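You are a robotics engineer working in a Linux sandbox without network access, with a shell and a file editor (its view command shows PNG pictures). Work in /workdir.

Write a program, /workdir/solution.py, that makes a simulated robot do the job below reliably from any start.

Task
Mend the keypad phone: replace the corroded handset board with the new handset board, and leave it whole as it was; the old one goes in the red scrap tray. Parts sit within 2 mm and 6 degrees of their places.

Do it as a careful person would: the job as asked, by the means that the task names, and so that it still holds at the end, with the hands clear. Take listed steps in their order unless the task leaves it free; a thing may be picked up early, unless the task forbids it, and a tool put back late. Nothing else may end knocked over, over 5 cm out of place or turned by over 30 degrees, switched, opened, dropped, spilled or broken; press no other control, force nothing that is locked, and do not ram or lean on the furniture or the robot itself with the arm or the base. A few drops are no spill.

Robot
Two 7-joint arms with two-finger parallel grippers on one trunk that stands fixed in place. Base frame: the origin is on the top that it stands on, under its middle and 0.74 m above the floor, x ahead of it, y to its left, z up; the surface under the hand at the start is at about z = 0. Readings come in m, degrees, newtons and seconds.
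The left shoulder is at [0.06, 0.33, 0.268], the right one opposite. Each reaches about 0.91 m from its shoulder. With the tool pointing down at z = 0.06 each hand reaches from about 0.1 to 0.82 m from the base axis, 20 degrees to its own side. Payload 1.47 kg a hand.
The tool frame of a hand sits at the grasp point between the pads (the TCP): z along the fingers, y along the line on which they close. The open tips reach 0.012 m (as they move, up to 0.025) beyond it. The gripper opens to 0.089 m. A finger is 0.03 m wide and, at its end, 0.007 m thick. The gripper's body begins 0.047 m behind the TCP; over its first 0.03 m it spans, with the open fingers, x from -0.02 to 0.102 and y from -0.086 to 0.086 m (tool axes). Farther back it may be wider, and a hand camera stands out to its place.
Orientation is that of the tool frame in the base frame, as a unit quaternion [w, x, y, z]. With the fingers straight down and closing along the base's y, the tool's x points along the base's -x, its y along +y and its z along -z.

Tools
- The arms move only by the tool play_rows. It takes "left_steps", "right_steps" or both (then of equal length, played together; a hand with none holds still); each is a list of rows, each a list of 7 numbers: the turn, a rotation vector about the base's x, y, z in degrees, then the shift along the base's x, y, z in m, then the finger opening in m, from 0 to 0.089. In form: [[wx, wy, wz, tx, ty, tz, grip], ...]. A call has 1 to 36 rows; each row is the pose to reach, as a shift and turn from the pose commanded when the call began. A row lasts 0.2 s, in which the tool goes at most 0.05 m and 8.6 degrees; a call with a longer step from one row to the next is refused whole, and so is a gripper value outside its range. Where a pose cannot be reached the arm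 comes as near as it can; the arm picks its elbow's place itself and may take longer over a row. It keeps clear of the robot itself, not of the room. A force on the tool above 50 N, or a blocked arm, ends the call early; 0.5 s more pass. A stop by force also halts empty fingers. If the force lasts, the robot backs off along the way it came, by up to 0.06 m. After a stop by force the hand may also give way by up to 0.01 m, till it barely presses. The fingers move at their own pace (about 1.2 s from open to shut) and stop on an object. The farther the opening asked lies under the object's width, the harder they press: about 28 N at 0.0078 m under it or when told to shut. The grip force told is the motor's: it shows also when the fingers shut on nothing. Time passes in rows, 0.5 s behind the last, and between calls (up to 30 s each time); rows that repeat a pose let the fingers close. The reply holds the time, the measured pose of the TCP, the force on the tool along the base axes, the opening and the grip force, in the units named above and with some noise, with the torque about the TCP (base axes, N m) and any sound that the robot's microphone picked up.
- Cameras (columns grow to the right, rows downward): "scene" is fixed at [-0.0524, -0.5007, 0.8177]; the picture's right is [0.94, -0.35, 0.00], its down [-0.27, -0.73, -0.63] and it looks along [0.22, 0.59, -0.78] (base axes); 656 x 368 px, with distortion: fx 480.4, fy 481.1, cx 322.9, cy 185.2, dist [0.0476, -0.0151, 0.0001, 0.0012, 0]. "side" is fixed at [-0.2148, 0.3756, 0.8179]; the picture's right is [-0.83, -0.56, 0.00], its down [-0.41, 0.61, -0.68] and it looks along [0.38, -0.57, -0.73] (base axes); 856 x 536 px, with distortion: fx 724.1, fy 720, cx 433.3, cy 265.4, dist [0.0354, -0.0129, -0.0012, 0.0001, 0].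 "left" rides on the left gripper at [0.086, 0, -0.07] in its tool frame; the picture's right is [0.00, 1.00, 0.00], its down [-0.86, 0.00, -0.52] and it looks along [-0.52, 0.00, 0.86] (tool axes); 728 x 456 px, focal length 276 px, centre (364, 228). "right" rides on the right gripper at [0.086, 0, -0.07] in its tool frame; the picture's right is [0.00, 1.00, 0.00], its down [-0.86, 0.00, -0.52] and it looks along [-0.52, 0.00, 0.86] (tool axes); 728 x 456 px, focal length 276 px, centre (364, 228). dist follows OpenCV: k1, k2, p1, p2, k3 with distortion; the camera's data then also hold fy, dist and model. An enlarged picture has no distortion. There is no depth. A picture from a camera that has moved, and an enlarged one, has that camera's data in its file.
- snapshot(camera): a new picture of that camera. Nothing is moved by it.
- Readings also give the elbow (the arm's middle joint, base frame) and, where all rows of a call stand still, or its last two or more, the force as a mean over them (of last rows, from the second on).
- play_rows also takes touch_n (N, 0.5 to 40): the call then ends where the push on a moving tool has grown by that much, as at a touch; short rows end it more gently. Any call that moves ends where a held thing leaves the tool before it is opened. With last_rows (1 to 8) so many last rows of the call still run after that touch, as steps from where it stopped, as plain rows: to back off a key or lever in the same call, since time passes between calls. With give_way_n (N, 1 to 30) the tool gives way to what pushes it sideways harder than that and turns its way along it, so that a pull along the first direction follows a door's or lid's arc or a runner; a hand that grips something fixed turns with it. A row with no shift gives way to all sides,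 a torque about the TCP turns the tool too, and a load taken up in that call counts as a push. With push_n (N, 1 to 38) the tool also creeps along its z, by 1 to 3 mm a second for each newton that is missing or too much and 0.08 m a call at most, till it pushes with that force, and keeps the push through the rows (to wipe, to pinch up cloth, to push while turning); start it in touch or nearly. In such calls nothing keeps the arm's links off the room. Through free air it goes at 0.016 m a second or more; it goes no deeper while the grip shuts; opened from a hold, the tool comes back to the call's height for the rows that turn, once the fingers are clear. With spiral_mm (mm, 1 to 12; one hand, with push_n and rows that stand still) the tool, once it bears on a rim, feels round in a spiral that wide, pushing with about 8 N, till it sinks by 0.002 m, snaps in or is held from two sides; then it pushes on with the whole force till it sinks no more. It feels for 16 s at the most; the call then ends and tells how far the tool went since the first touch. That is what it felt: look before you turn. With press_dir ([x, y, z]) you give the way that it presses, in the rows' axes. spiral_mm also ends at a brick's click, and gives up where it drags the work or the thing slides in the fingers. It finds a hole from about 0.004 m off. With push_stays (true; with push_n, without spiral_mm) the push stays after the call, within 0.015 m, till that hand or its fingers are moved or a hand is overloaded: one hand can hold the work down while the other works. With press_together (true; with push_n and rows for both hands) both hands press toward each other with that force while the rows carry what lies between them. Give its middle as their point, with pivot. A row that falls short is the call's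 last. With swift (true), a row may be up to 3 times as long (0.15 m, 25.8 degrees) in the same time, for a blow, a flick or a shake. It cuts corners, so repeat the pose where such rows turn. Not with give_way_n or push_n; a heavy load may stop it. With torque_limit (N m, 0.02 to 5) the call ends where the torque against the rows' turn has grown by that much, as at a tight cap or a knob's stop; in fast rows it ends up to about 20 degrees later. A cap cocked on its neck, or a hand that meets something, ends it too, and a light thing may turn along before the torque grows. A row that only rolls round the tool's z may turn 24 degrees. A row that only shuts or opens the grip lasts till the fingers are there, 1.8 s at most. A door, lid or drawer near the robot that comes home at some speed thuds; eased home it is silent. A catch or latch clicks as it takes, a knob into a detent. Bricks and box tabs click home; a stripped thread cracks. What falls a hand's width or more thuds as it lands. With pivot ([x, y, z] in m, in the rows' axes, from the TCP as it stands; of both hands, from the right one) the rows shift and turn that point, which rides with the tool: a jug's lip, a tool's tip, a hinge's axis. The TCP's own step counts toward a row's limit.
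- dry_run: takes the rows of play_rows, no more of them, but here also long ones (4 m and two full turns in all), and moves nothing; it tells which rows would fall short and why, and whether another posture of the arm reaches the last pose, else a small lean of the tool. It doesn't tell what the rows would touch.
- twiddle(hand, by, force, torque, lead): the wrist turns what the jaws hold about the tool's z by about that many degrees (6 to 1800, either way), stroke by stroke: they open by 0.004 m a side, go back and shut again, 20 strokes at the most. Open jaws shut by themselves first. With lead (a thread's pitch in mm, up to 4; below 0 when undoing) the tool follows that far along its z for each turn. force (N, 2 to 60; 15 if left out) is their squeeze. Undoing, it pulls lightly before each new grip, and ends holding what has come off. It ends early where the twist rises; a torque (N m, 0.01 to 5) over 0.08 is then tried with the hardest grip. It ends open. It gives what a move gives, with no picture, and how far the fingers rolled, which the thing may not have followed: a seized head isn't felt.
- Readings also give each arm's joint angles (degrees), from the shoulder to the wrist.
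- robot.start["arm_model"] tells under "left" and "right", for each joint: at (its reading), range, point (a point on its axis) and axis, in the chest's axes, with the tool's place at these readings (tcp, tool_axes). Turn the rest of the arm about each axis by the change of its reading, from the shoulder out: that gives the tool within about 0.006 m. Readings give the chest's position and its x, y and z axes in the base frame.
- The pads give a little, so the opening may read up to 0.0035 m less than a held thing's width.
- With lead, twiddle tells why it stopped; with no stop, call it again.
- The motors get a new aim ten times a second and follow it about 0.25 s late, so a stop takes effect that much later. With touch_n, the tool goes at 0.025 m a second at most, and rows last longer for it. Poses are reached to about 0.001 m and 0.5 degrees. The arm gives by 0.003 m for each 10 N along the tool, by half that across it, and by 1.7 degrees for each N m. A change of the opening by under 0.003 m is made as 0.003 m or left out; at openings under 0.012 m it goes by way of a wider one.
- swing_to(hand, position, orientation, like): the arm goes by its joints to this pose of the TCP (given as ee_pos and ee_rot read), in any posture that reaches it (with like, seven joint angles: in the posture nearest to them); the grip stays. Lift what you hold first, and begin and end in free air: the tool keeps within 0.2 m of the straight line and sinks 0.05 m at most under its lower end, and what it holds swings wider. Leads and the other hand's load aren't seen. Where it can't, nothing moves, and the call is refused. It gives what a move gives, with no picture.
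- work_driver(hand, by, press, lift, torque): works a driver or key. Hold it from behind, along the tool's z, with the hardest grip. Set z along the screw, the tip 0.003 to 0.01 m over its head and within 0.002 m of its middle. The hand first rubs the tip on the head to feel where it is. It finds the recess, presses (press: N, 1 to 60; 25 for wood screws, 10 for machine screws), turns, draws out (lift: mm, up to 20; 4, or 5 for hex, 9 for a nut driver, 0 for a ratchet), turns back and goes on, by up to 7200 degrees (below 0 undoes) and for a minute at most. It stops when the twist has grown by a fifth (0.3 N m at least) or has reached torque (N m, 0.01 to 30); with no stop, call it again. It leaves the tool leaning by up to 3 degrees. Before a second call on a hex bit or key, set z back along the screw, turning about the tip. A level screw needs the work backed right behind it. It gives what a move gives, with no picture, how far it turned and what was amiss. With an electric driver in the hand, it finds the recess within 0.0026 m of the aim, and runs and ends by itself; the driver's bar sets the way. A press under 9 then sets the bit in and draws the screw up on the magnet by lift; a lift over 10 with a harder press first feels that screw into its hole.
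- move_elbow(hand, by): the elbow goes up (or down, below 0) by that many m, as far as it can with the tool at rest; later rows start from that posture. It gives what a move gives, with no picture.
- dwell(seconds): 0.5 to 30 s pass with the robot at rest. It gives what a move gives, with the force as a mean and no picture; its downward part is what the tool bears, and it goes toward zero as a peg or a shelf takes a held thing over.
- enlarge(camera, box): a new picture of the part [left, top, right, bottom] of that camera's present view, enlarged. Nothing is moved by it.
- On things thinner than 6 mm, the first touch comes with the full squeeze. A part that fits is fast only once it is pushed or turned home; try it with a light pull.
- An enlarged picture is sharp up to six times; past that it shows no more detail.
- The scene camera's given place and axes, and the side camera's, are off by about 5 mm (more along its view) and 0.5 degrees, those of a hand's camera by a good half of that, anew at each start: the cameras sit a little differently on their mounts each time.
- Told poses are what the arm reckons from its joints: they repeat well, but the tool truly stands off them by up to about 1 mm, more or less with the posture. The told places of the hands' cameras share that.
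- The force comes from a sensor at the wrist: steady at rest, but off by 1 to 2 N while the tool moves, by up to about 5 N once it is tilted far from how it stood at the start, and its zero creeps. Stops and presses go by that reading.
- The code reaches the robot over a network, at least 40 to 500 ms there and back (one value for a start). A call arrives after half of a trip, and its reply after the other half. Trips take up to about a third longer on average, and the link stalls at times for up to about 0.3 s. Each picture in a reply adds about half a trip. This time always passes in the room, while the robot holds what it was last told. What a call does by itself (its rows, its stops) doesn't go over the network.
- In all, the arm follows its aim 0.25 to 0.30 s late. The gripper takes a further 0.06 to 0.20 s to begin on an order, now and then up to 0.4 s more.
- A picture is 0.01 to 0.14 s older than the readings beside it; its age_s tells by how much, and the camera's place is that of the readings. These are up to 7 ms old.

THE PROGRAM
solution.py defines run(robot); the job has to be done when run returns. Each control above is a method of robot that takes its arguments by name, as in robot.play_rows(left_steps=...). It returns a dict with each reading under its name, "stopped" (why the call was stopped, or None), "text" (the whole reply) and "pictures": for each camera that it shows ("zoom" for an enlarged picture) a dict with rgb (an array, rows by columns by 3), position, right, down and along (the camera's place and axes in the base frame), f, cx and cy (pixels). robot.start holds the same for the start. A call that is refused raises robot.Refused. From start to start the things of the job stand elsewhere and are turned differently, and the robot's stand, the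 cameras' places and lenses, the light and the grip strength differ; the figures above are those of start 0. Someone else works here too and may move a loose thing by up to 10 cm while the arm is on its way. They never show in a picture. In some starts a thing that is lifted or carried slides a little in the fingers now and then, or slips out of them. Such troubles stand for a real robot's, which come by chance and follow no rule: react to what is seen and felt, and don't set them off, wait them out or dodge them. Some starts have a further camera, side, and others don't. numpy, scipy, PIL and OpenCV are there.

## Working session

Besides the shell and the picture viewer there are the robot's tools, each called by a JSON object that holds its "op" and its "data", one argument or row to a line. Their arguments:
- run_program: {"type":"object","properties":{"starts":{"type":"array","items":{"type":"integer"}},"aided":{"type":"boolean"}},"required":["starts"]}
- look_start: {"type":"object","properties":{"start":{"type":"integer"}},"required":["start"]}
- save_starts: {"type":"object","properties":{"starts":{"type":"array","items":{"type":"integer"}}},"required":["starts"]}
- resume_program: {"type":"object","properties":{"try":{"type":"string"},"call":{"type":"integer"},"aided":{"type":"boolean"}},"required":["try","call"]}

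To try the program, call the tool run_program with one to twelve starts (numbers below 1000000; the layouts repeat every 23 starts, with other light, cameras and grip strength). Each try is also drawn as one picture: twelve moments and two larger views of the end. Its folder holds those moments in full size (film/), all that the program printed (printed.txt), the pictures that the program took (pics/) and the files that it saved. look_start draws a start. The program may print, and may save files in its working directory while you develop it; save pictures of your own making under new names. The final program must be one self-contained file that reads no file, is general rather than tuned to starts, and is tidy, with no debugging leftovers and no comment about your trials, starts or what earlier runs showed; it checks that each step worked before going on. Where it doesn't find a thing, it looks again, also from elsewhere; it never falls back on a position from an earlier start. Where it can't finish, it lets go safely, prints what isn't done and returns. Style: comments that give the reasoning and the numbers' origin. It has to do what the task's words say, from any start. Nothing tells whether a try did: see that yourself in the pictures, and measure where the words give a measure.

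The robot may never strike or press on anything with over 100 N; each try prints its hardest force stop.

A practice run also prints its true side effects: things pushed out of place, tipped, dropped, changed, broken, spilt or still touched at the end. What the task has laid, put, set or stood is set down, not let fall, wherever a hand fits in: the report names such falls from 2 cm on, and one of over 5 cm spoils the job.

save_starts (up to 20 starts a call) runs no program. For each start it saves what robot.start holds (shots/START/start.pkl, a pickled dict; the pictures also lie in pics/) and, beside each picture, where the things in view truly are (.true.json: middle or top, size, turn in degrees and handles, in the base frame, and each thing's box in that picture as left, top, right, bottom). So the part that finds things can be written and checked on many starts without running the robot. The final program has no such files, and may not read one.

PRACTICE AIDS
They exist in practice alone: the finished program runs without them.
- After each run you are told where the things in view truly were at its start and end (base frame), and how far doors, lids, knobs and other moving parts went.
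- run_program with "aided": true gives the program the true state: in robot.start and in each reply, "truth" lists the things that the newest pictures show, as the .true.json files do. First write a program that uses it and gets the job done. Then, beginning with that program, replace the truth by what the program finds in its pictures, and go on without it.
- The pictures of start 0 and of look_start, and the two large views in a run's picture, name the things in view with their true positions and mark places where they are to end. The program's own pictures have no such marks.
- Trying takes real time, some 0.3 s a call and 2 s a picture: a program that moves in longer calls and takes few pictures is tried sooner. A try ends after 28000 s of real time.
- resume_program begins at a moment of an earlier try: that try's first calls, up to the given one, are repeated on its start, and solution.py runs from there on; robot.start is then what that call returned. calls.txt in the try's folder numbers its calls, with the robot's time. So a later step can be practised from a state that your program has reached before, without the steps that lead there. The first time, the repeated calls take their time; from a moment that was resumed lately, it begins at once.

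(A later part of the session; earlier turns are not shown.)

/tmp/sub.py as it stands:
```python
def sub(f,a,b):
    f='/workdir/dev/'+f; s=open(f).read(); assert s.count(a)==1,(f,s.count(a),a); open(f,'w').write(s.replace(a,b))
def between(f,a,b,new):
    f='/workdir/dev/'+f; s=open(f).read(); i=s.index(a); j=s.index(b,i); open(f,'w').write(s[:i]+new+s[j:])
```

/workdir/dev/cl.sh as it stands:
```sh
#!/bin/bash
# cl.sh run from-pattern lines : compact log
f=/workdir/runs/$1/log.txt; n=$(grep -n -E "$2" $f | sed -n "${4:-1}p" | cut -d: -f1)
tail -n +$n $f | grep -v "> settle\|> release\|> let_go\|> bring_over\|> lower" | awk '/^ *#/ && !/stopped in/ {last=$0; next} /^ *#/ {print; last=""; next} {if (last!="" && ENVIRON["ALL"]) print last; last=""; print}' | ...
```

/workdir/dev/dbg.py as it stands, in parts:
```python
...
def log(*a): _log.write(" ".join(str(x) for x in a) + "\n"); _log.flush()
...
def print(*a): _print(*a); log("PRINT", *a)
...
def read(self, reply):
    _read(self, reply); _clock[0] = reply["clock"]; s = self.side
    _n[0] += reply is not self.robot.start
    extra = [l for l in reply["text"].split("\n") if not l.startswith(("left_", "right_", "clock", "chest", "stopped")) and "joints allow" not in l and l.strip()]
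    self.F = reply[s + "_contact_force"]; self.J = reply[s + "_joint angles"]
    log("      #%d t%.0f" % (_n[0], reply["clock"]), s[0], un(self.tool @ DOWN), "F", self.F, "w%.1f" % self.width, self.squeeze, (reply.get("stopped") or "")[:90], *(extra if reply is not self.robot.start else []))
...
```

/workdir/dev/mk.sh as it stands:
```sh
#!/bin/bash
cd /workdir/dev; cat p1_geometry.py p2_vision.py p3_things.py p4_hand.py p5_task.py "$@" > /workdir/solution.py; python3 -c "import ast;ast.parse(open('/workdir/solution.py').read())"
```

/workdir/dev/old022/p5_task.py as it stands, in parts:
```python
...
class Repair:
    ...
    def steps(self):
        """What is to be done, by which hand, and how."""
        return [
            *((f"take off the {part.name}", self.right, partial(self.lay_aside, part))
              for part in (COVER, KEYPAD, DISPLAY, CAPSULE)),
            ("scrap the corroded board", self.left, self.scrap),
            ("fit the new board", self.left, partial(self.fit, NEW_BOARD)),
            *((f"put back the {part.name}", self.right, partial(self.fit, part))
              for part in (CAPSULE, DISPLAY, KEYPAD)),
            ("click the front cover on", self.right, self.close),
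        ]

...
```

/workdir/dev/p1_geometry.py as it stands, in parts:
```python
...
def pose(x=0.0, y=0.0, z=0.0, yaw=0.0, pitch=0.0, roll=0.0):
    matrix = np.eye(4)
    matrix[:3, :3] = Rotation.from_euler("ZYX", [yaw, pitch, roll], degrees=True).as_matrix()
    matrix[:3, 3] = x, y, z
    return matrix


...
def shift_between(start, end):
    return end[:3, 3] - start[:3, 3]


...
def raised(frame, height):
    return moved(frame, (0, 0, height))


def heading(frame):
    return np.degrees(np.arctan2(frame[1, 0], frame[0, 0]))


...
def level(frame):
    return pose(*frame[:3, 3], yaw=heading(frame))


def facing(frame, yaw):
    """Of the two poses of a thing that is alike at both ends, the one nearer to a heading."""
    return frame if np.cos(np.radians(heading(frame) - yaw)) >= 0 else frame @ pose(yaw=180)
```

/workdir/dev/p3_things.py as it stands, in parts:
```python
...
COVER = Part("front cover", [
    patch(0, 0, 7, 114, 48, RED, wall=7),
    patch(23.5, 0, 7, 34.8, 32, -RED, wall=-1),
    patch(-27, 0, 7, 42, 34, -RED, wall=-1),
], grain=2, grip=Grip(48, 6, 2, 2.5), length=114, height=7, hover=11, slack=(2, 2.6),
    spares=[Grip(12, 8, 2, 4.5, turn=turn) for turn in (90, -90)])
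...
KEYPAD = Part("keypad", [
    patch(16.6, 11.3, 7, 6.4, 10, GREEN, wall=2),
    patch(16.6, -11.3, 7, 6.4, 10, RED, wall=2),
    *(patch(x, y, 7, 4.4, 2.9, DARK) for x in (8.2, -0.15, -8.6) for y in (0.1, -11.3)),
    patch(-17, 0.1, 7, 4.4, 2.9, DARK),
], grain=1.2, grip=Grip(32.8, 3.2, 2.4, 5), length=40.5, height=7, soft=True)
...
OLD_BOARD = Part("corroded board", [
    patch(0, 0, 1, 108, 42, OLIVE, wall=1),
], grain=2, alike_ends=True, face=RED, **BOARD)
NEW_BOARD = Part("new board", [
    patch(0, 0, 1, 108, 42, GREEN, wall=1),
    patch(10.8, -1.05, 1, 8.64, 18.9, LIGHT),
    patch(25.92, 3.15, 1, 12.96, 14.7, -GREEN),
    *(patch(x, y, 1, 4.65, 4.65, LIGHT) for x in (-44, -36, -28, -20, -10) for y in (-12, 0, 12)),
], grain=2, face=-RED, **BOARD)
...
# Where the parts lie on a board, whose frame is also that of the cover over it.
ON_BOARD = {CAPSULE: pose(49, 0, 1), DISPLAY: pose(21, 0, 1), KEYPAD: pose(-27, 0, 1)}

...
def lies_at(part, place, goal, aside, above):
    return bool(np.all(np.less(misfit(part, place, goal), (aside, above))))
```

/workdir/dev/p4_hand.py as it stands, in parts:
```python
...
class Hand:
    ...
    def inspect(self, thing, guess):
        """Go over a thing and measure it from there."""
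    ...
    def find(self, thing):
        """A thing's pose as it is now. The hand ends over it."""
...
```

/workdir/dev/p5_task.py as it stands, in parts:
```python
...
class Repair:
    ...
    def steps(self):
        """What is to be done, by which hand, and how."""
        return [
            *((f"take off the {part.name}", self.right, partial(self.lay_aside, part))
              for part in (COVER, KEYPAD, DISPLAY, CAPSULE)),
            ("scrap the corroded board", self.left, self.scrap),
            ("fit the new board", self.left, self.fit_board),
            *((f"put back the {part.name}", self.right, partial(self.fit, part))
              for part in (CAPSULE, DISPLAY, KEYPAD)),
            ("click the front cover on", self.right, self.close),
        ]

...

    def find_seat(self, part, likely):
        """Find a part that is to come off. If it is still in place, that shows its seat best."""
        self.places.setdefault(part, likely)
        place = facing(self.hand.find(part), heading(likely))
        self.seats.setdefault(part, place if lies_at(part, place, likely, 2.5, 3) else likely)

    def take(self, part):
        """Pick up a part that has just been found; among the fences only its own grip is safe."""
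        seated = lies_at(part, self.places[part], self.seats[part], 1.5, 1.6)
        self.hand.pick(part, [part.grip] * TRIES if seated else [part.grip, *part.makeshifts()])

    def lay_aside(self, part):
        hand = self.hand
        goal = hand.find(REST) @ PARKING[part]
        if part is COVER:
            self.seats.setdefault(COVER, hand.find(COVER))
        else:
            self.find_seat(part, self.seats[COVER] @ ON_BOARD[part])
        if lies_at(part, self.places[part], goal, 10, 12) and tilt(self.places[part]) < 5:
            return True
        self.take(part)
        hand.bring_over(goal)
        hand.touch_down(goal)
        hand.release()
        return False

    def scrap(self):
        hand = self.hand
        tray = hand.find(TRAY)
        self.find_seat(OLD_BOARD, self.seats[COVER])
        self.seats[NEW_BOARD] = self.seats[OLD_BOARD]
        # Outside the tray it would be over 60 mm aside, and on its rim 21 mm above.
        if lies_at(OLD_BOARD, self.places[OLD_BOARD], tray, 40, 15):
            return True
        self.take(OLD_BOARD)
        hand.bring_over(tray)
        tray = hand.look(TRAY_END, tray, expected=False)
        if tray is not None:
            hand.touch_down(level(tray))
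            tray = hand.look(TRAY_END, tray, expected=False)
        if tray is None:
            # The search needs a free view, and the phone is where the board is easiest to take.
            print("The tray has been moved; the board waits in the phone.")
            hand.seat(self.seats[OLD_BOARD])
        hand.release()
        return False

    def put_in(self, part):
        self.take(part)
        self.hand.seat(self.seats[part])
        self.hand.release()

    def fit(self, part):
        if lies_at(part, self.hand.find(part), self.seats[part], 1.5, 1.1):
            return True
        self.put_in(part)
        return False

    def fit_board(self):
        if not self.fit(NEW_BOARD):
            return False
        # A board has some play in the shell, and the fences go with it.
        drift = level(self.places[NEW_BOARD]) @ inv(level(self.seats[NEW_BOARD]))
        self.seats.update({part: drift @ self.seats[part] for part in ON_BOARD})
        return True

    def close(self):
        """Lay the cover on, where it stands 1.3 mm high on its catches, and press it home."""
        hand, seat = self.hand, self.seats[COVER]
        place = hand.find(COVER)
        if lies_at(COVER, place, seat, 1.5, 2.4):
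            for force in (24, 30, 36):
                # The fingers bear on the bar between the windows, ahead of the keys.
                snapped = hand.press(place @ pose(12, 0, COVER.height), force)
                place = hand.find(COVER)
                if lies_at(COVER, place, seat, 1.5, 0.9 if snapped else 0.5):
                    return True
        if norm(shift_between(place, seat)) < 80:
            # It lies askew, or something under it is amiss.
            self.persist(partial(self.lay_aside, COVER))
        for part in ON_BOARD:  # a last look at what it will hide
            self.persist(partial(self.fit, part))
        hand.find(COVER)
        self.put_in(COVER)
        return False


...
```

View /tmp/m.png

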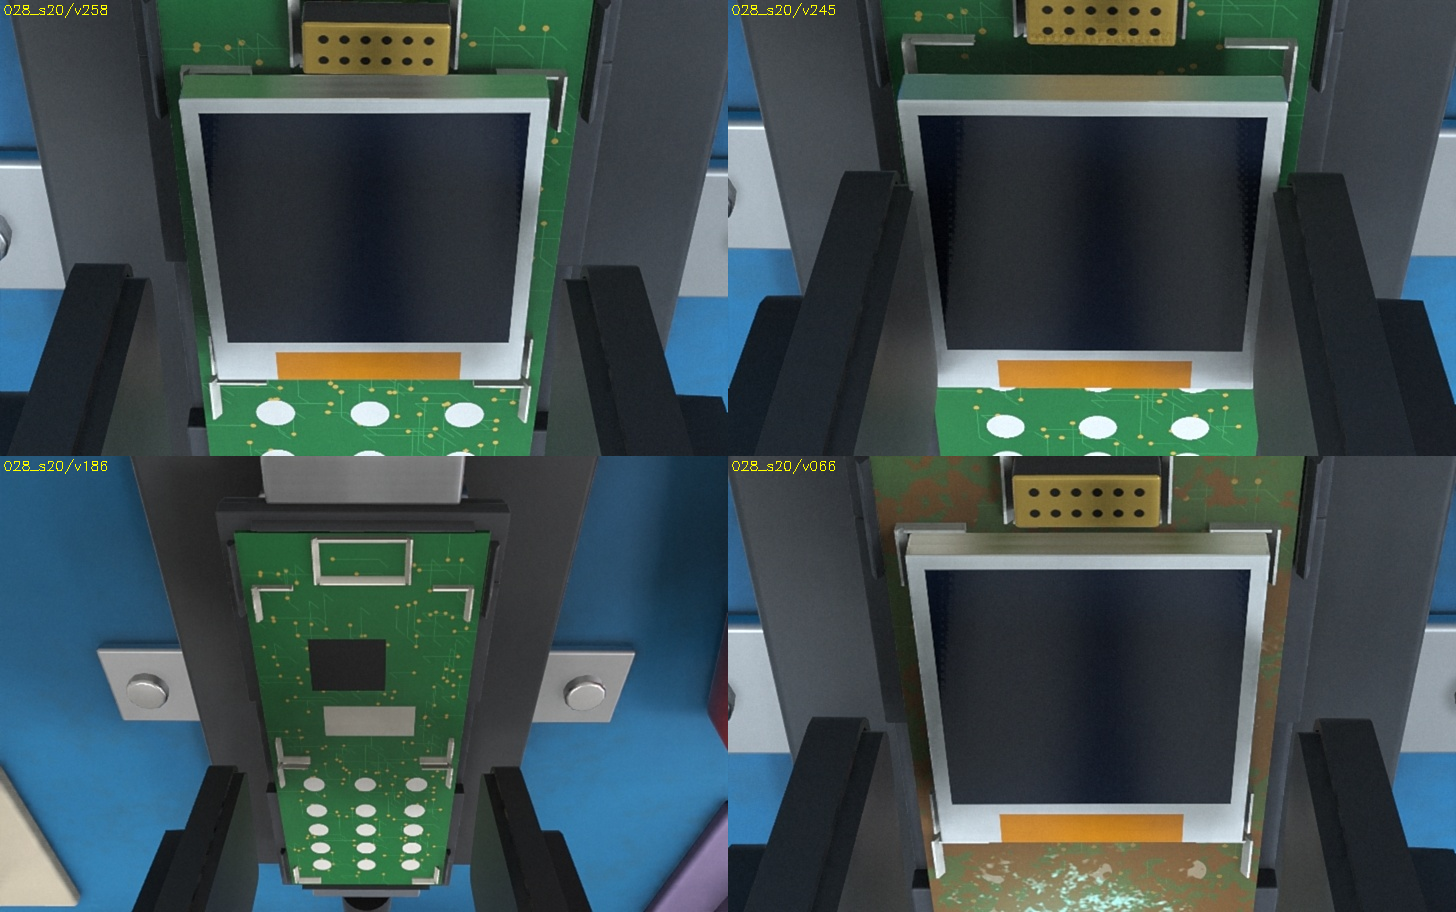

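```bash
cd /workdir; ls shots | head -3; f=$(ls shots/*/pics/*scene.true.json shots/*/*scene.true.json 2>/dev/null | head -1); head -c 500 $f; echo; cat > /tmp/rep.py <<'E'
import glob,re,sys,numpy as np
np.set_printoptions(precision=2,suppress=True,linewidth=200)
for run in sorted(glob.glob('/workdir/runs/%s_start*'%sys.argv[1])):
    seen={}; cur=None; last=None
    def flush():
        if cur and last is not None and abs(last[1])<4 and last[2]>23 and abs(last[4])<1.2 and abs(last[5])<1.2: seen.setdefault(cur,[]).append(last)
    for l in open(run+'/log.txt'):
        if l.startswith(' > '):
            flush(); m=re.match(r' > find (.*) $',l); cur=m[1] if m else None; last=None
        m=re.match(r'\s*look v(\d+) (.*) \(([^|]*)\|([^)]*)\) q',l)
        if m and cur==m[2]: last=np.array(list(map(float,m[3].split()+m[4].split())))
    flush()
    s=run.split('start')[-1]
    for k,n in (('front cover','F'),('keypad','K'),('display','D'),('receiver capsule','C')):
        v=seen.get(k,[])
        if k=='front cover' and len(v)>1: s+=' F%s'%(v[-1]-v[0])[[0,1,3]]
        elif len(v)>2: s+=' %s%s%s'%(n,(v[-2]-v[0])[[0,1,3]],(v[-1]-v[-2])[[0,1]])
    if seen.get('new board') and seen.get('corroded board'): s+=' N%s'%(seen['new board'][-1]-seen['corroded board'][0])[[0,1,3]]
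    print(s)
E
python3 /tmp/rep.py 028
```

```text
0
1
10
{"time_s": 0.0, "things": [{"name": "new handset board", "centre": [0.108, -0.139, 0.015], "size": [0.042, 0.108, 0.002], "yaw": -98.0, "tilt": 0, "foot_top_z": [0.014, 0.017], "box": [310, 281, 374, 316]}, {"name": "keypad", "centre": [0.163, 0.0, 0.031], "size": [0.037, 0.046, 0.007], "yaw": -90.0, "tilt": 0, "foot_top_z": [0.027, 0.034], "box": [329, 214, 354, 234]}, {"name": "small display", "centre": [0.211, 0.0, 0.029], "size": [0.036, 0.043, 0.004], "yaw": -90.0, "tilt": 0, "foot_top_z": 
14 F[ 0.44 -0.13  0.  ] K[ 0.48 -0.03  0.2 ][-0.17  0.05] D[0.48 0.14 0.06][ 0.05 -0.26] C[-0.06  0.2   0.29][ 0.44 -0.05] N[0.26 0.05 0.02]
15 F[ 0.11 -0.09  0.  ] K[-0.46 -0.16  0.03][-0.38 -0.1 ] D[-0.36 -0.08 -0.26][-0.07  0.33] C[-0.25 -0.57 -0.25][ 0.08 -0.04] N[-0.19 -0.13 -0.03]
16 F[-0.09 -0.24 -0.01] K[0.37 0.13 0.26][-0.03 -0.05] D[ 0.17  0.2  -0.07][0.43 0.07] C[ 0.47 -0.47  0.05][-0.08  0.2 ] N[ 0.33 -0.08  0.09]
17 F[0.05 0.1  0.  ] K[ 0.69  0.37 -0.16][ 0.02 -0.05] D[ 0.6  -0.17 -0.37][-0.07 -0.21] C[ 0.18 -0.5  -1.02][ 0.22 -0.01] N[ 0.37 -0.22 -0.34]
18 F[ 0.12  0.09 -0.03] K[ 0.27 -0.34  0.06][0.01 0.35] D[ 0.13  0.42 -0.27][ 0.3  -0.18] C[ 0.07 -0.37 -1.13][0.2  0.25] N[ 0.21 -0.34  0.02]
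19 F[-0.23  0.19  0.02] K[ 0.12  0.14 -0.41][ 0.03 -0.25] D[ 0.02 -0.37 -0.03][ 0.07 -0.07] C[-0.04  0.34 -0.01][-0.26 -0.13] N[ 0.11 -0.25 -0.31]
20 F[-0.17 -0.09 -0.01] K[0.12 0.3  0.04][0.04 0.03] D[-0.52  0.1  -0.36][ 0.   -0.26] C[ 0.02  0.02 -0.29][0.33 0.97] N[0.45 0.48 0.34]
21 F[ 0.2   0.18 -0.01] K[0.47 0.01 0.05][0.06 0.27] D[ 0.29 -0.4   0.06][0.17 0.09] C[0.02 0.52 0.08][ 0.15 -0.31] N[ 0.37 -0.09  0.06]
22 F[ 0.01  0.01 -0.02] K[ 0.26 -0.26  0.61][0.14 0.15] D[0.15 0.19 0.23][ 0.19 -0.1 ] C[0.28 0.09 0.  ][ 0.18 -0.36] N[ 0.26 -0.1   0.25]
23 F[0.13 0.14 0.  ] K[ 0.72 -0.25 -0.02][0.21 0.06] D[ 0.34  0.24 -0.36][ 0.08 -0.21] C[-0.05 -0.45  1.18][0.31 0.12] N[ 0.14 -0.24 -0.09]
24 F[0.14 0.23 0.01] D[ 0.24  0.26 -0.25][0.13 0.2 ] C[-0.29 -0.62  0.69][0.49 0.44] N[0.02 0.1  0.01]
25
```

```bash
cd /workdir; grep -n "PRINT" runs/028_start22/log.txt | cut -c1-60 | head -3; W=110 dev/cl.sh 028_start22 "> find keypad" 48 1; echo ...; W=110 dev/cl.sh 028_start22 "capsule slipped" 42 1
```

```text
133:PRINT Trying another grip: the fingers do not get down r
150:PRINT Trying another grip: the fingers do not get down r
168:PRINT Trying another grip: the fingers do not get down r
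> find keypad  m 0.2 -0.1
v041 keypad (162.9 -0.0 26.6|0.1 -0.2 -0.1) q 0.8 4 m 0.2 -0.1 m 179.7 20.6 m 0.0 0.0 m 0.0 0.1
> clasp keypad (162.9 -0.0 26.6|0.1 0.0 0.0) G(t0 c15 p0 w33) 
#44 t81 r (162.9 0.0 53.7|0.2 -0.2 0.1) F [-0.5, -0.2, 0.4] w36.1 0.1 T14 m 0.0 0.0
v045 keypad (163.0 -0.0 26.5|0.1 -0.1 -0.1) q 0.8 4 m 0.0 0.0 m 0.4 -0.1
v049 keypad (162.9 -0.0 37.2|0.3 -0.1 -0.2) q 0.8 4 grip (-0.2 -0.1 28.2|-0.1 0.0 0.5) m 0.2 -0.1
v051 keypad (162.2 179.6 38.1|0.2 0.0 0.1) q 0.8 4 grip (-0.2 -0.1 28.2|-0.1 -0.0 0.5)
> touch_down (162.3 179.6 6.0|0.0 0.0 0.0) 
#53 t96 r (162.6 179.5 35.1|-0.3 0.0 0.5) F [-0.5, -0.1, -0.2] w31.9 16.1 T21
> find cream rest  m 0.2 0.5
v057 cream rest (185.3 185.3 6.3|-0.0 -0.1 -0.0) q 1.0 2
> find keypad  m 10.1 7.0
v059 keypad None q 0.5 205
v063 keypad (133.2 181.8 7.0|0.5 -1.2 0.3) q 1.0 4 m 0.2 0.0
v065 keypad (132.9 181.7 6.7|0.6 -0.3 -0.3) q 0.8 4 m 184.3 -19.9 m 29.6 0.6 m 184.5 -19.7 m 0.0 0.2
> clasp keypad (132.9 181.7 6.7|0.6 0.0 0.0) G(t0 c15 p0 w33) 
#68 t122 r (133.2 182.3 38.5|0.6 -0.2 0.1) F [-0.3, -0.1, 0.5] w36.3 0.4 T8
PRINT the fingers do not get down round the keypad.
> find keypad  m 0.2 -0.0
v072 keypad (132.7 181.6 6.6|0.6 -0.4 -0.2) q 0.9 4 m 0.2 -0.0 m 0.0 0.1
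> clasp keypad (132.7 181.6 6.6|0.6 0.0 0.0) G(t0 c0 p12 w33) 
#76 t134 r (123.4 181.2 41.1|0.5 11.9 0.0) F [-0.6, 0.3, 0.5] w36.3 0.8 T7
PRINT the fingers do not get down round the keypad.
> find keypad  m 0.1 0.0
v080 keypad (132.8 181.7 6.6|0.5 -0.3 -0.3) q 0.9 4 m 0.2 -0.0
...
PRINT Trying again: the capsule slipped out of the fingers.
> find cream rest  m 0.2 0.7
v177 cream rest (185.0 185.0 6.2|0.0 -0.1 0.1) q 1.0 2
> find capsule  m 12.6 13.2
v179 capsule None q 0.2 205
v183 capsule (218.0 116.4 6.3|-180.0 0.2 -0.0) q 1.0 4 m 0.1 0.5
v185 capsule (217.8 116.3 6.8|-0.0 0.1 0.0) q 0.9 4 m 118.0 -20.2 m 69.7 0.5 m 118.0 -20.3 m 0.0 0.0
> clasp capsule (217.8 116.3 6.8|-0.0 0.0 0.0) G(t0 c15 p0 w14) 
#188 t306 r (217.0 116.8 39.3|0.1 0.2 -0.1) F [0.0, 0.0, 0.4] w20.0 0.1 T6
PRINT something is in the right hand's way.
> find capsule  m 0.1 -0.0
v192 capsule (217.7 116.5 6.7|0.0 0.3 0.0) q 0.9 4 m 0.1 -0.0 m 0.0 0.0
> clasp capsule (217.7 116.5 6.7|0.0 0.0 0.0) G(t0 c0 p12 w14) 
#195 t316 r (208.2 116.2 41.8|-0.1 11.9 -0.1) F [-1.0, 0.2, 0.6] w20.0 0.0 T2
PRINT the fingers do not get down round the capsule.
> find capsule  m 0.1 -0.0
v199 capsule (217.7 116.4 6.7|0.0 0.2 0.0) q 0.9 4 m 0.0 -0.1 m 0.0 0.0
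> clasp capsule (217.7 116.4 6.7|0.0 0.0 0.0) G(t0 c0 p-12 w14) 
#202 t327 r (227.6 116.6 41.9|-0.2 -11.7 0.1) F [-0.3, 0.5, 0.7] w20.0 0.1 T2
PRINT the fingers do not get down round the capsule.
> find capsule  m 0.1 -0.0
v206 capsule (217.8 116.4 6.6|0.1 0.5 0.0) q 0.9 4 m 0.1 -0.1 m 0.0 0.0 m 0.0 0.0
> clasp capsule (217.8 116.4 6.6|0.1 0.0 0.0) G(t0 c0 p-30 w14) 
#209 t338 r (217.8 116.7 43.3|0.1 -29.9 0.1) F [-1.0, 0.8, 0.7] w20.0 0.2 T6
PRINT something is in the right hand's way.
```

```bash
cd /workdir; cat > /tmp/off.py <<'E'
import glob,re,sys,numpy as np
np.set_printoptions(precision=2,suppress=True,linewidth=200)
R={}
for run in sorted(glob.glob('/workdir/runs/02[678]_start*')):
    seen={}; cur=None; last=None
    def flush():
        if cur and last is not None and abs(last[1])<4 and last[2]>23 and abs(last[4])<1.2 and abs(last[5])<1.2: seen.setdefault(cur,[]).append(last)
    for l in open(run+'/log.txt'):
        if l.startswith(' > '):
            flush(); m=re.match(r' > find (.*) $',l); cur=m[1] if m else None; last=None
        m=re.match(r'\s*look v(\d+) (.*) \(([^|]*)\|([^)]*)\) q',l)
        if m and cur==m[2]: last=np.array(list(map(float,m[3].split()+m[4].split())))
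    F=seen['front cover'][0]
    R.setdefault('F',[]).append(F)
    for k in ('keypad','display','receiver capsule','corroded board'):
        if k in seen: R.setdefault(k,[]).append(seen[k][0]-F)
    if 'new board' in seen and 'corroded board' in seen: R.setdefault('N-O',[]).append(seen['new board'][-1]-seen['corroded board'][0])
for k,v in R.items(): print(k,len(v),np.mean(v,0),np.std(v,0))
E
python3 /tmp/off.py
```

```text
F 22 [190.23   0.    25.97   0.    -0.16   0.18] [0.37 0.39 0.42 0.11 0.18 0.19]
keypad 22 [-26.8   -0.04   0.87   0.08  -0.04  -0.43] [0.16 0.19 0.19 0.14 0.06 0.15]
display 22 [20.86  0.2   0.72  0.04 -0.14 -0.13] [0.19 0.25 0.17 0.07 0.04 0.12]
receiver capsule 22 [48.97  0.13  0.97 -0.04  0.08 -0.12] [0.22 0.33 0.25 0.2  0.29 0.14]
corroded board 22 [-0.62 -0.1   0.16  0.02 -0.07 -0.24] [0.66 0.51 0.5  0.26 0.21 0.18]
N-O 13 [ 0.2  -0.11 -0.03 -0.01  0.18 -0.01] [0.23 0.21 0.2  0.18 0.04 0.05]
```

```bash
cd /workdir; for p in "receiver capsule" display keypad "new board" "front cover"; do echo -n "$p: "; for r in runs/028_start* runs/026_start*; do awk -v p="$p" '/^ > find/{c=index($0,p)>0; n=0} c&&/look v/{split($0,a,/[(|]/); split(a[2],b," "); ok=(b[3]>23&&b[2]<4&&b[2]>-4); n=1; next} c&&n==1&&ok&&/misfit/{if(seen++) printf "%s/%s ", $2,$3; n=0}' $r/log.txt; done; echo; done
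```

```text
receiver capsule: 0.17/0.16 0.18/-0.36 0.28/-0.23 0.14/-0.00 0.38/0.08 0.20/0.12 0.45/0.12 0.08/0.16 0.02/0.09 0.13/-0.11 0.42/0.15 0.45/0.23 0.25/0.15 0.24/-0.19 0.13/0.26 0.17/0.30 0.50/0.07 0.28/0.08 0.21/-0.18 0.14/-0.29 0.13/0.13 0.47/-0.21 0.05/-0.28 0.46/-0.02 0.26/0.18 0.50/0.43 0.27/-0.48 0.14/-0.36 0.27/0.25 0.42/-0.12 0.41/-0.10 0.36/0.31 0.54/-0.06 0.36/-0.11 0.28/0.19 0.31/0.28 0.14/-0.06 0.37/0.18 0.44/-0.15 0.51/0.47 0.31/-0.00 0.50/0.29 0.89/-0.13 0.86/-0.22 0.21/-0.03 0.42/-0.19 0.38/-0.10 0.63/-0.62 0.67/-0.28 0.37/0.24 0.90/0.12 0.26/0.08 0.62/0.06 0.32/0.10 0.32/-0.11 0.36/0.00 0.66/0.29 0.34/0.12 0.28/-0.33 0.43/-0.09 0.63/-0.07 0.23/-0.26 0.76/-1.03 0.18/0.40 0.07/-0.23 0.44/-0.17 0.14/0.19 0.16/-0.49 0.12/-0.41 0.24/-0.59 0.39/0.64 0.26/0.66 0.31/-0.36 0.48/-0.48 0.30/-0.55 0.62/-0.81 0.85/-0.55 0.42/-0.53 0.15/-0.19 0.26/-0.09 0.22/0.28 0.05/-0.39 0.03/-0.15 0.41/-0.24 0.81/0.38 0.56/0.44 0.36/0.34 0.17/-0.11 0.26/0.40 0.54/0.58 1.06/1.43 0.31/0.15 0.47/0.06 0.55/0.16 0.29/0.45 0.47/0.26 
display: 0.21/0.17 0.28/-0.06 0.10/-0.04 0.58/0.63 0.26/0.53 0.39/0.25 0.28/0.38 0.19/0.20 0.28/0.44 0.31/-0.21 0.25/0.44 0.52/0.56 0.11/0.15 0.39/0.69 0.18/-0.21 0.28/0.14 0.35/0.02 0.50/0.09 0.11/0.23 0.40/0.03 0.20/-0.10 0.07/-0.17 0.29/0.01 0.19/-0.10 0.11/0.22 0.45/0.35 0.21/0.08 0.62/0.92 0.86/0.26 0.72/0.20 0.06/0.23 0.23/-0.18 0.39/0.25 0.23/0.45 0.18/0.42 0.19/0.30 0.18/0.28 0.58/-0.44 0.43/-0.26 0.42/-0.10 0.48/-0.28 0.71/-0.16 0.29/-0.04 0.51/-0.38 0.44/0.34 0.57/1.70 0.46/0.68 0.47/-0.28 0.26/-0.20 0.26/-0.01 0.65/-0.14 0.36/0.32 0.63/-0.06 0.70/-0.35 0.50/0.09 0.73/1.47 0.24/1.03 0.28/-0.11 0.15/-0.33 0.42/-0.24 0.53/-0.43 0.51/-0.43 0.50/-0.34 0.49/-0.13 0.21/-0.40 0.16/-0.11 0.53/1.63 0.23/0.69 0.52/-0.41 0.38/-0.57 0.21/-0.19 0.43/-0.41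 0.35/0.00 0.47/-0.40 0.87/-0.04 0.15/-0.13 0.40/1.58 0.06/0.83 0.23/-0.29 0.51/-0.42 0.68/0.06 0.34/-0.20 0.18/0.43 0.24/-0.63 0.22/-0.84 0.44/-0.55 0.33/-0.07 0.56/1.53 0.25/0.72 0.32/-0.37 0.26/-0.16 0.62/0.44 0.35/-0.31 0.51/-0.13 0.37/0.01 0.48/0.34 0.28/-0.17 0.12/-0.03 1.35/0.28 1.49/0.51 0.22/0.30 0.17/0.05 0.26/-0.14 0.07/-0.01 0.35/0.11 0.27/0.05 0.23/0.44 0.51/0.02 0.50/0.16 0.50/-0.00 0.23/0.06 0.17/0.15 0.11/0.37 0.24/-0.12 0.38/-0.28 0.35/-0.03 0.65/0.64 0.50/0.72 0.27/0.54 0.38/-0.18 0.44/0.14 0.52/-0.03 0.19/-0.25 0.15/0.31 0.36/-0.01 0.60/0.18 0.39/0.46 0.22/0.22 0.34/0.57 0.30/-0.45 0.24/-0.07 0.43/0.45 0.45/0.10 0.27/0.33 0.27/0.23 0.26/-0.11 
keypad: 0.29/-0.26 0.26/0.04 0.31/0.02 0.09/0.20 0.28/0.44 0.13/0.45 0.14/0.17 0.11/0.14 0.53/0.08 0.56/0.44 0.27/0.32 0.66/0.44 0.23/-0.24 0.26/-0.16 0.66/-0.01 0.56/0.47 0.32/0.14 0.29/-0.05 0.17/0.08 0.17/0.10 0.18/-0.10 0.26/-0.68 0.59/-0.23 0.58/-0.18 0.30/0.02 0.72/0.38 0.40/0.09 0.37/0.09 0.04/0.43 0.40/0.45 0.28/0.04 0.36/0.10 0.44/0.03 0.50/-0.18 0.32/0.19 0.06/0.34 0.09/-0.22 0.58/-0.14 0.54/-0.18 0.36/0.08 0.43/0.21 0.39/0.21 0.30/0.09 0.26/-0.05 0.18/-0.01 0.22/0.61 0.16/0.10 0.44/0.15 0.04/0.04 0.20/-0.14 0.49/-0.35 0.39/-0.19 0.17/0.22 0.31/0.22 0.16/0.11 0.34/-0.04 0.23/-0.35 0.38/0.13 0.52/0.68 0.71/0.87 0.19/0.09 0.06/-0.34 0.52/-0.17 0.64/-0.47 0.84/0.38 0.96/0.30 0.17/-0.05 0.26/0.12 0.42/-0.08 0.18/-0.07 0.38/-0.16 0.32/-0.24 0.41/0.07 0.44/0.20 0.06/-0.04 0.16/-0.02 
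new board: 0.11/-0.06 0.27/-0.11 0.26/0.53 0.26/-0.06 0.49/-0.26 0.40/0.45 0.43/0.16 1.36/2.73 0.19/1.36 0.44/0.17 0.28/0.41 0.61/0.30 0.71/0.36 0.12/0.20 0.41/0.10 0.45/0.31 0.57/-0.02 0.46/-0.42 1.37/2.64 0.16/1.29 0.60/0.08 0.32/0.13 0.29/0.19 0.96/0.18 0.21/0.69 0.42/0.16 0.31/0.52 0.47/0.27 0.33/0.15 0.36/-0.21 0.36/-0.20 0.11/0.51 0.41/-0.05 0.36/0.02 0.38/0.27 0.37/-0.26 0.23/-0.09 0.50/-0.05 0.39/-0.05 0.63/2.74 0.12/1.38 0.31/-0.06 0.61/0.18 0.73/0.51 0.60/-0.27 0.60/2.69 0.09/1.53 0.24/0.08 0.24/0.24 0.46/-0.35 0.48/2.90 0.19/1.34 0.43/0.02 0.36/-0.09 0.29/-0.28 0.63/0.05 0.55/-0.06 0.53/2.84 0.15/1.44 0.50/0.10 0.33/0.17 0.15/0.09 0.78/2.80 0.09/1.18 0.62/-0.06 0.37/0.16 0.17/-0.13 0.39/0.04 0.14/-0.28 0.16/-0.18 0.66/-0.19 0.43/0.12 0.22/0.51 0.52/2.96 0.24/1.15 0.48/0.16 0.34/-0.15 0.39/0.17 0.51/-0.23 0.73/0.27 0.29/-0.22 0.42/0.01 0.84/0.08 0.85/2.84 0.18/1.32 0.33/-0.20 0.77/0.15 0.71/0.03 0.53/0.07 0.35/-0.26 0.39/0.34 0.51/-0.38 0.77/0.00 
front cover: 239.78/19.98 0.18/0.22 0.18/-0.12 0.32/0.15 0.17/1.15 0.46/0.29 239.14/20.30 0.27/0.19 0.41/0.31 0.51/0.49 0.57/-0.12 0.47/1.32 0.17/0.08 239.04/20.15 0.27/0.02 0.16/1.40 0.20/0.56 0.17/0.45 0.55/1.17 0.25/-0.14 239.73/20.25 0.11/0.13 0.23/-0.09 0.44/-0.04 0.70/0.18 0.53/-0.13 0.27/1.13 0.13/-0.02 239.91/20.07 0.32/0.08 0.18/1.49 0.13/0.38 0.14/0.29 0.16/1.17 0.19/-0.04 239.88/20.37 0.28/0.29 0.26/0.42 0.42/0.03 0.56/-0.03 0.39/1.26 0.30/0.08 239.53/20.19 0.22/-0.10 0.54/0.89 0.63/0.15 0.85/0.08 0.29/-0.07 0.23/1.20 0.19/0.00 239.92/19.54 0.34/0.44 0.55/2.59 0.27/0.24 0.37/0.78 0.36/1.00 0.30/0.08 239.57/20.00 0.14/0.20 0.37/0.74 0.35/-0.21 0.59/-0.26 0.38/1.29 0.04/0.01 239.37/19.73 0.37/0.28 0.27/-0.39 0.20/-0.11 0.32/-0.13 0.29/1.49 0.21/0.21 239.48/20.61 0.20/0.51 0.35/1.18 0.35/-0.27 0.38/0.43 0.26/1.24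 0.27/-0.15 239.96/20.40 0.17/0.48 0.33/1.35 239.41/19.89 0.05/0.17 0.22/1.66 0.21/-0.36 0.44/0.14 0.71/1.47 0.31/0.01 239.72/20.08 0.47/0.16 0.31/-0.26 
```

```bash
cd /workdir/dev; python3 - <<'E'
exec(open('/tmp/sub.py').read())
f='p5_task.py'
between(f,'    def find_seat','    def take','''    def find_seat(self, part, likely, doubt):
        """Find a part that is to come off. If it is still in place, that shows its seat best."""
        self.places.setdefault(part, likely)
        place = facing(self.hand.find(part), heading(likely))
        self.seats.setdefault(part, place if lies_at(part, place, likely, doubt, doubt) else likely)

''')
sub(f,"self.seats[COVER] @ ON_BOARD[part])\n","self.seats[COVER] @ ON_BOARD[part], 1.2)\n")
sub(f,"self.find_seat(OLD_BOARD, self.seats[COVER])","self.find_seat(OLD_BOARD, self.seats[COVER], 6)  # the two arms may differ by 3 mm")
between(f,'    def fit(self, part)','    def close','''    def fit(self, part):
        if lies_at(part, self.hand.find(part), self.seats[part], 1.5, 1):  # a fence is 1.5 high
            return True
        if part in ON_BOARD:
            # The board has some play in the shell, and its fences go with it.
            board = self.hand.inspect(NEW_BOARD, self.places[NEW_BOARD])
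            if board is not None:  # else parts hide too much of it
                seat = level(board) @ ON_BOARD[part]
                self.seats[part] = raised(seat, shift_between(seat, self.seats[part])[2])
            self.hand.find(part)
        self.put_in(part)
        return False

''')
sub(f,"self.left, self.fit_board),","self.left, partial(self.fit, NEW_BOARD)),")
sub('p3_things.py',"DISPLAY: pose(21, 0, 1), KEYPAD: pose(-27, 0, 1)}","DISPLAY: pose(20.9, 0, 1), KEYPAD: pose(-26.8, 0, 1)}")
E
cd ..; dev/mk.sh dbg.py
```

```text
(no output)
```

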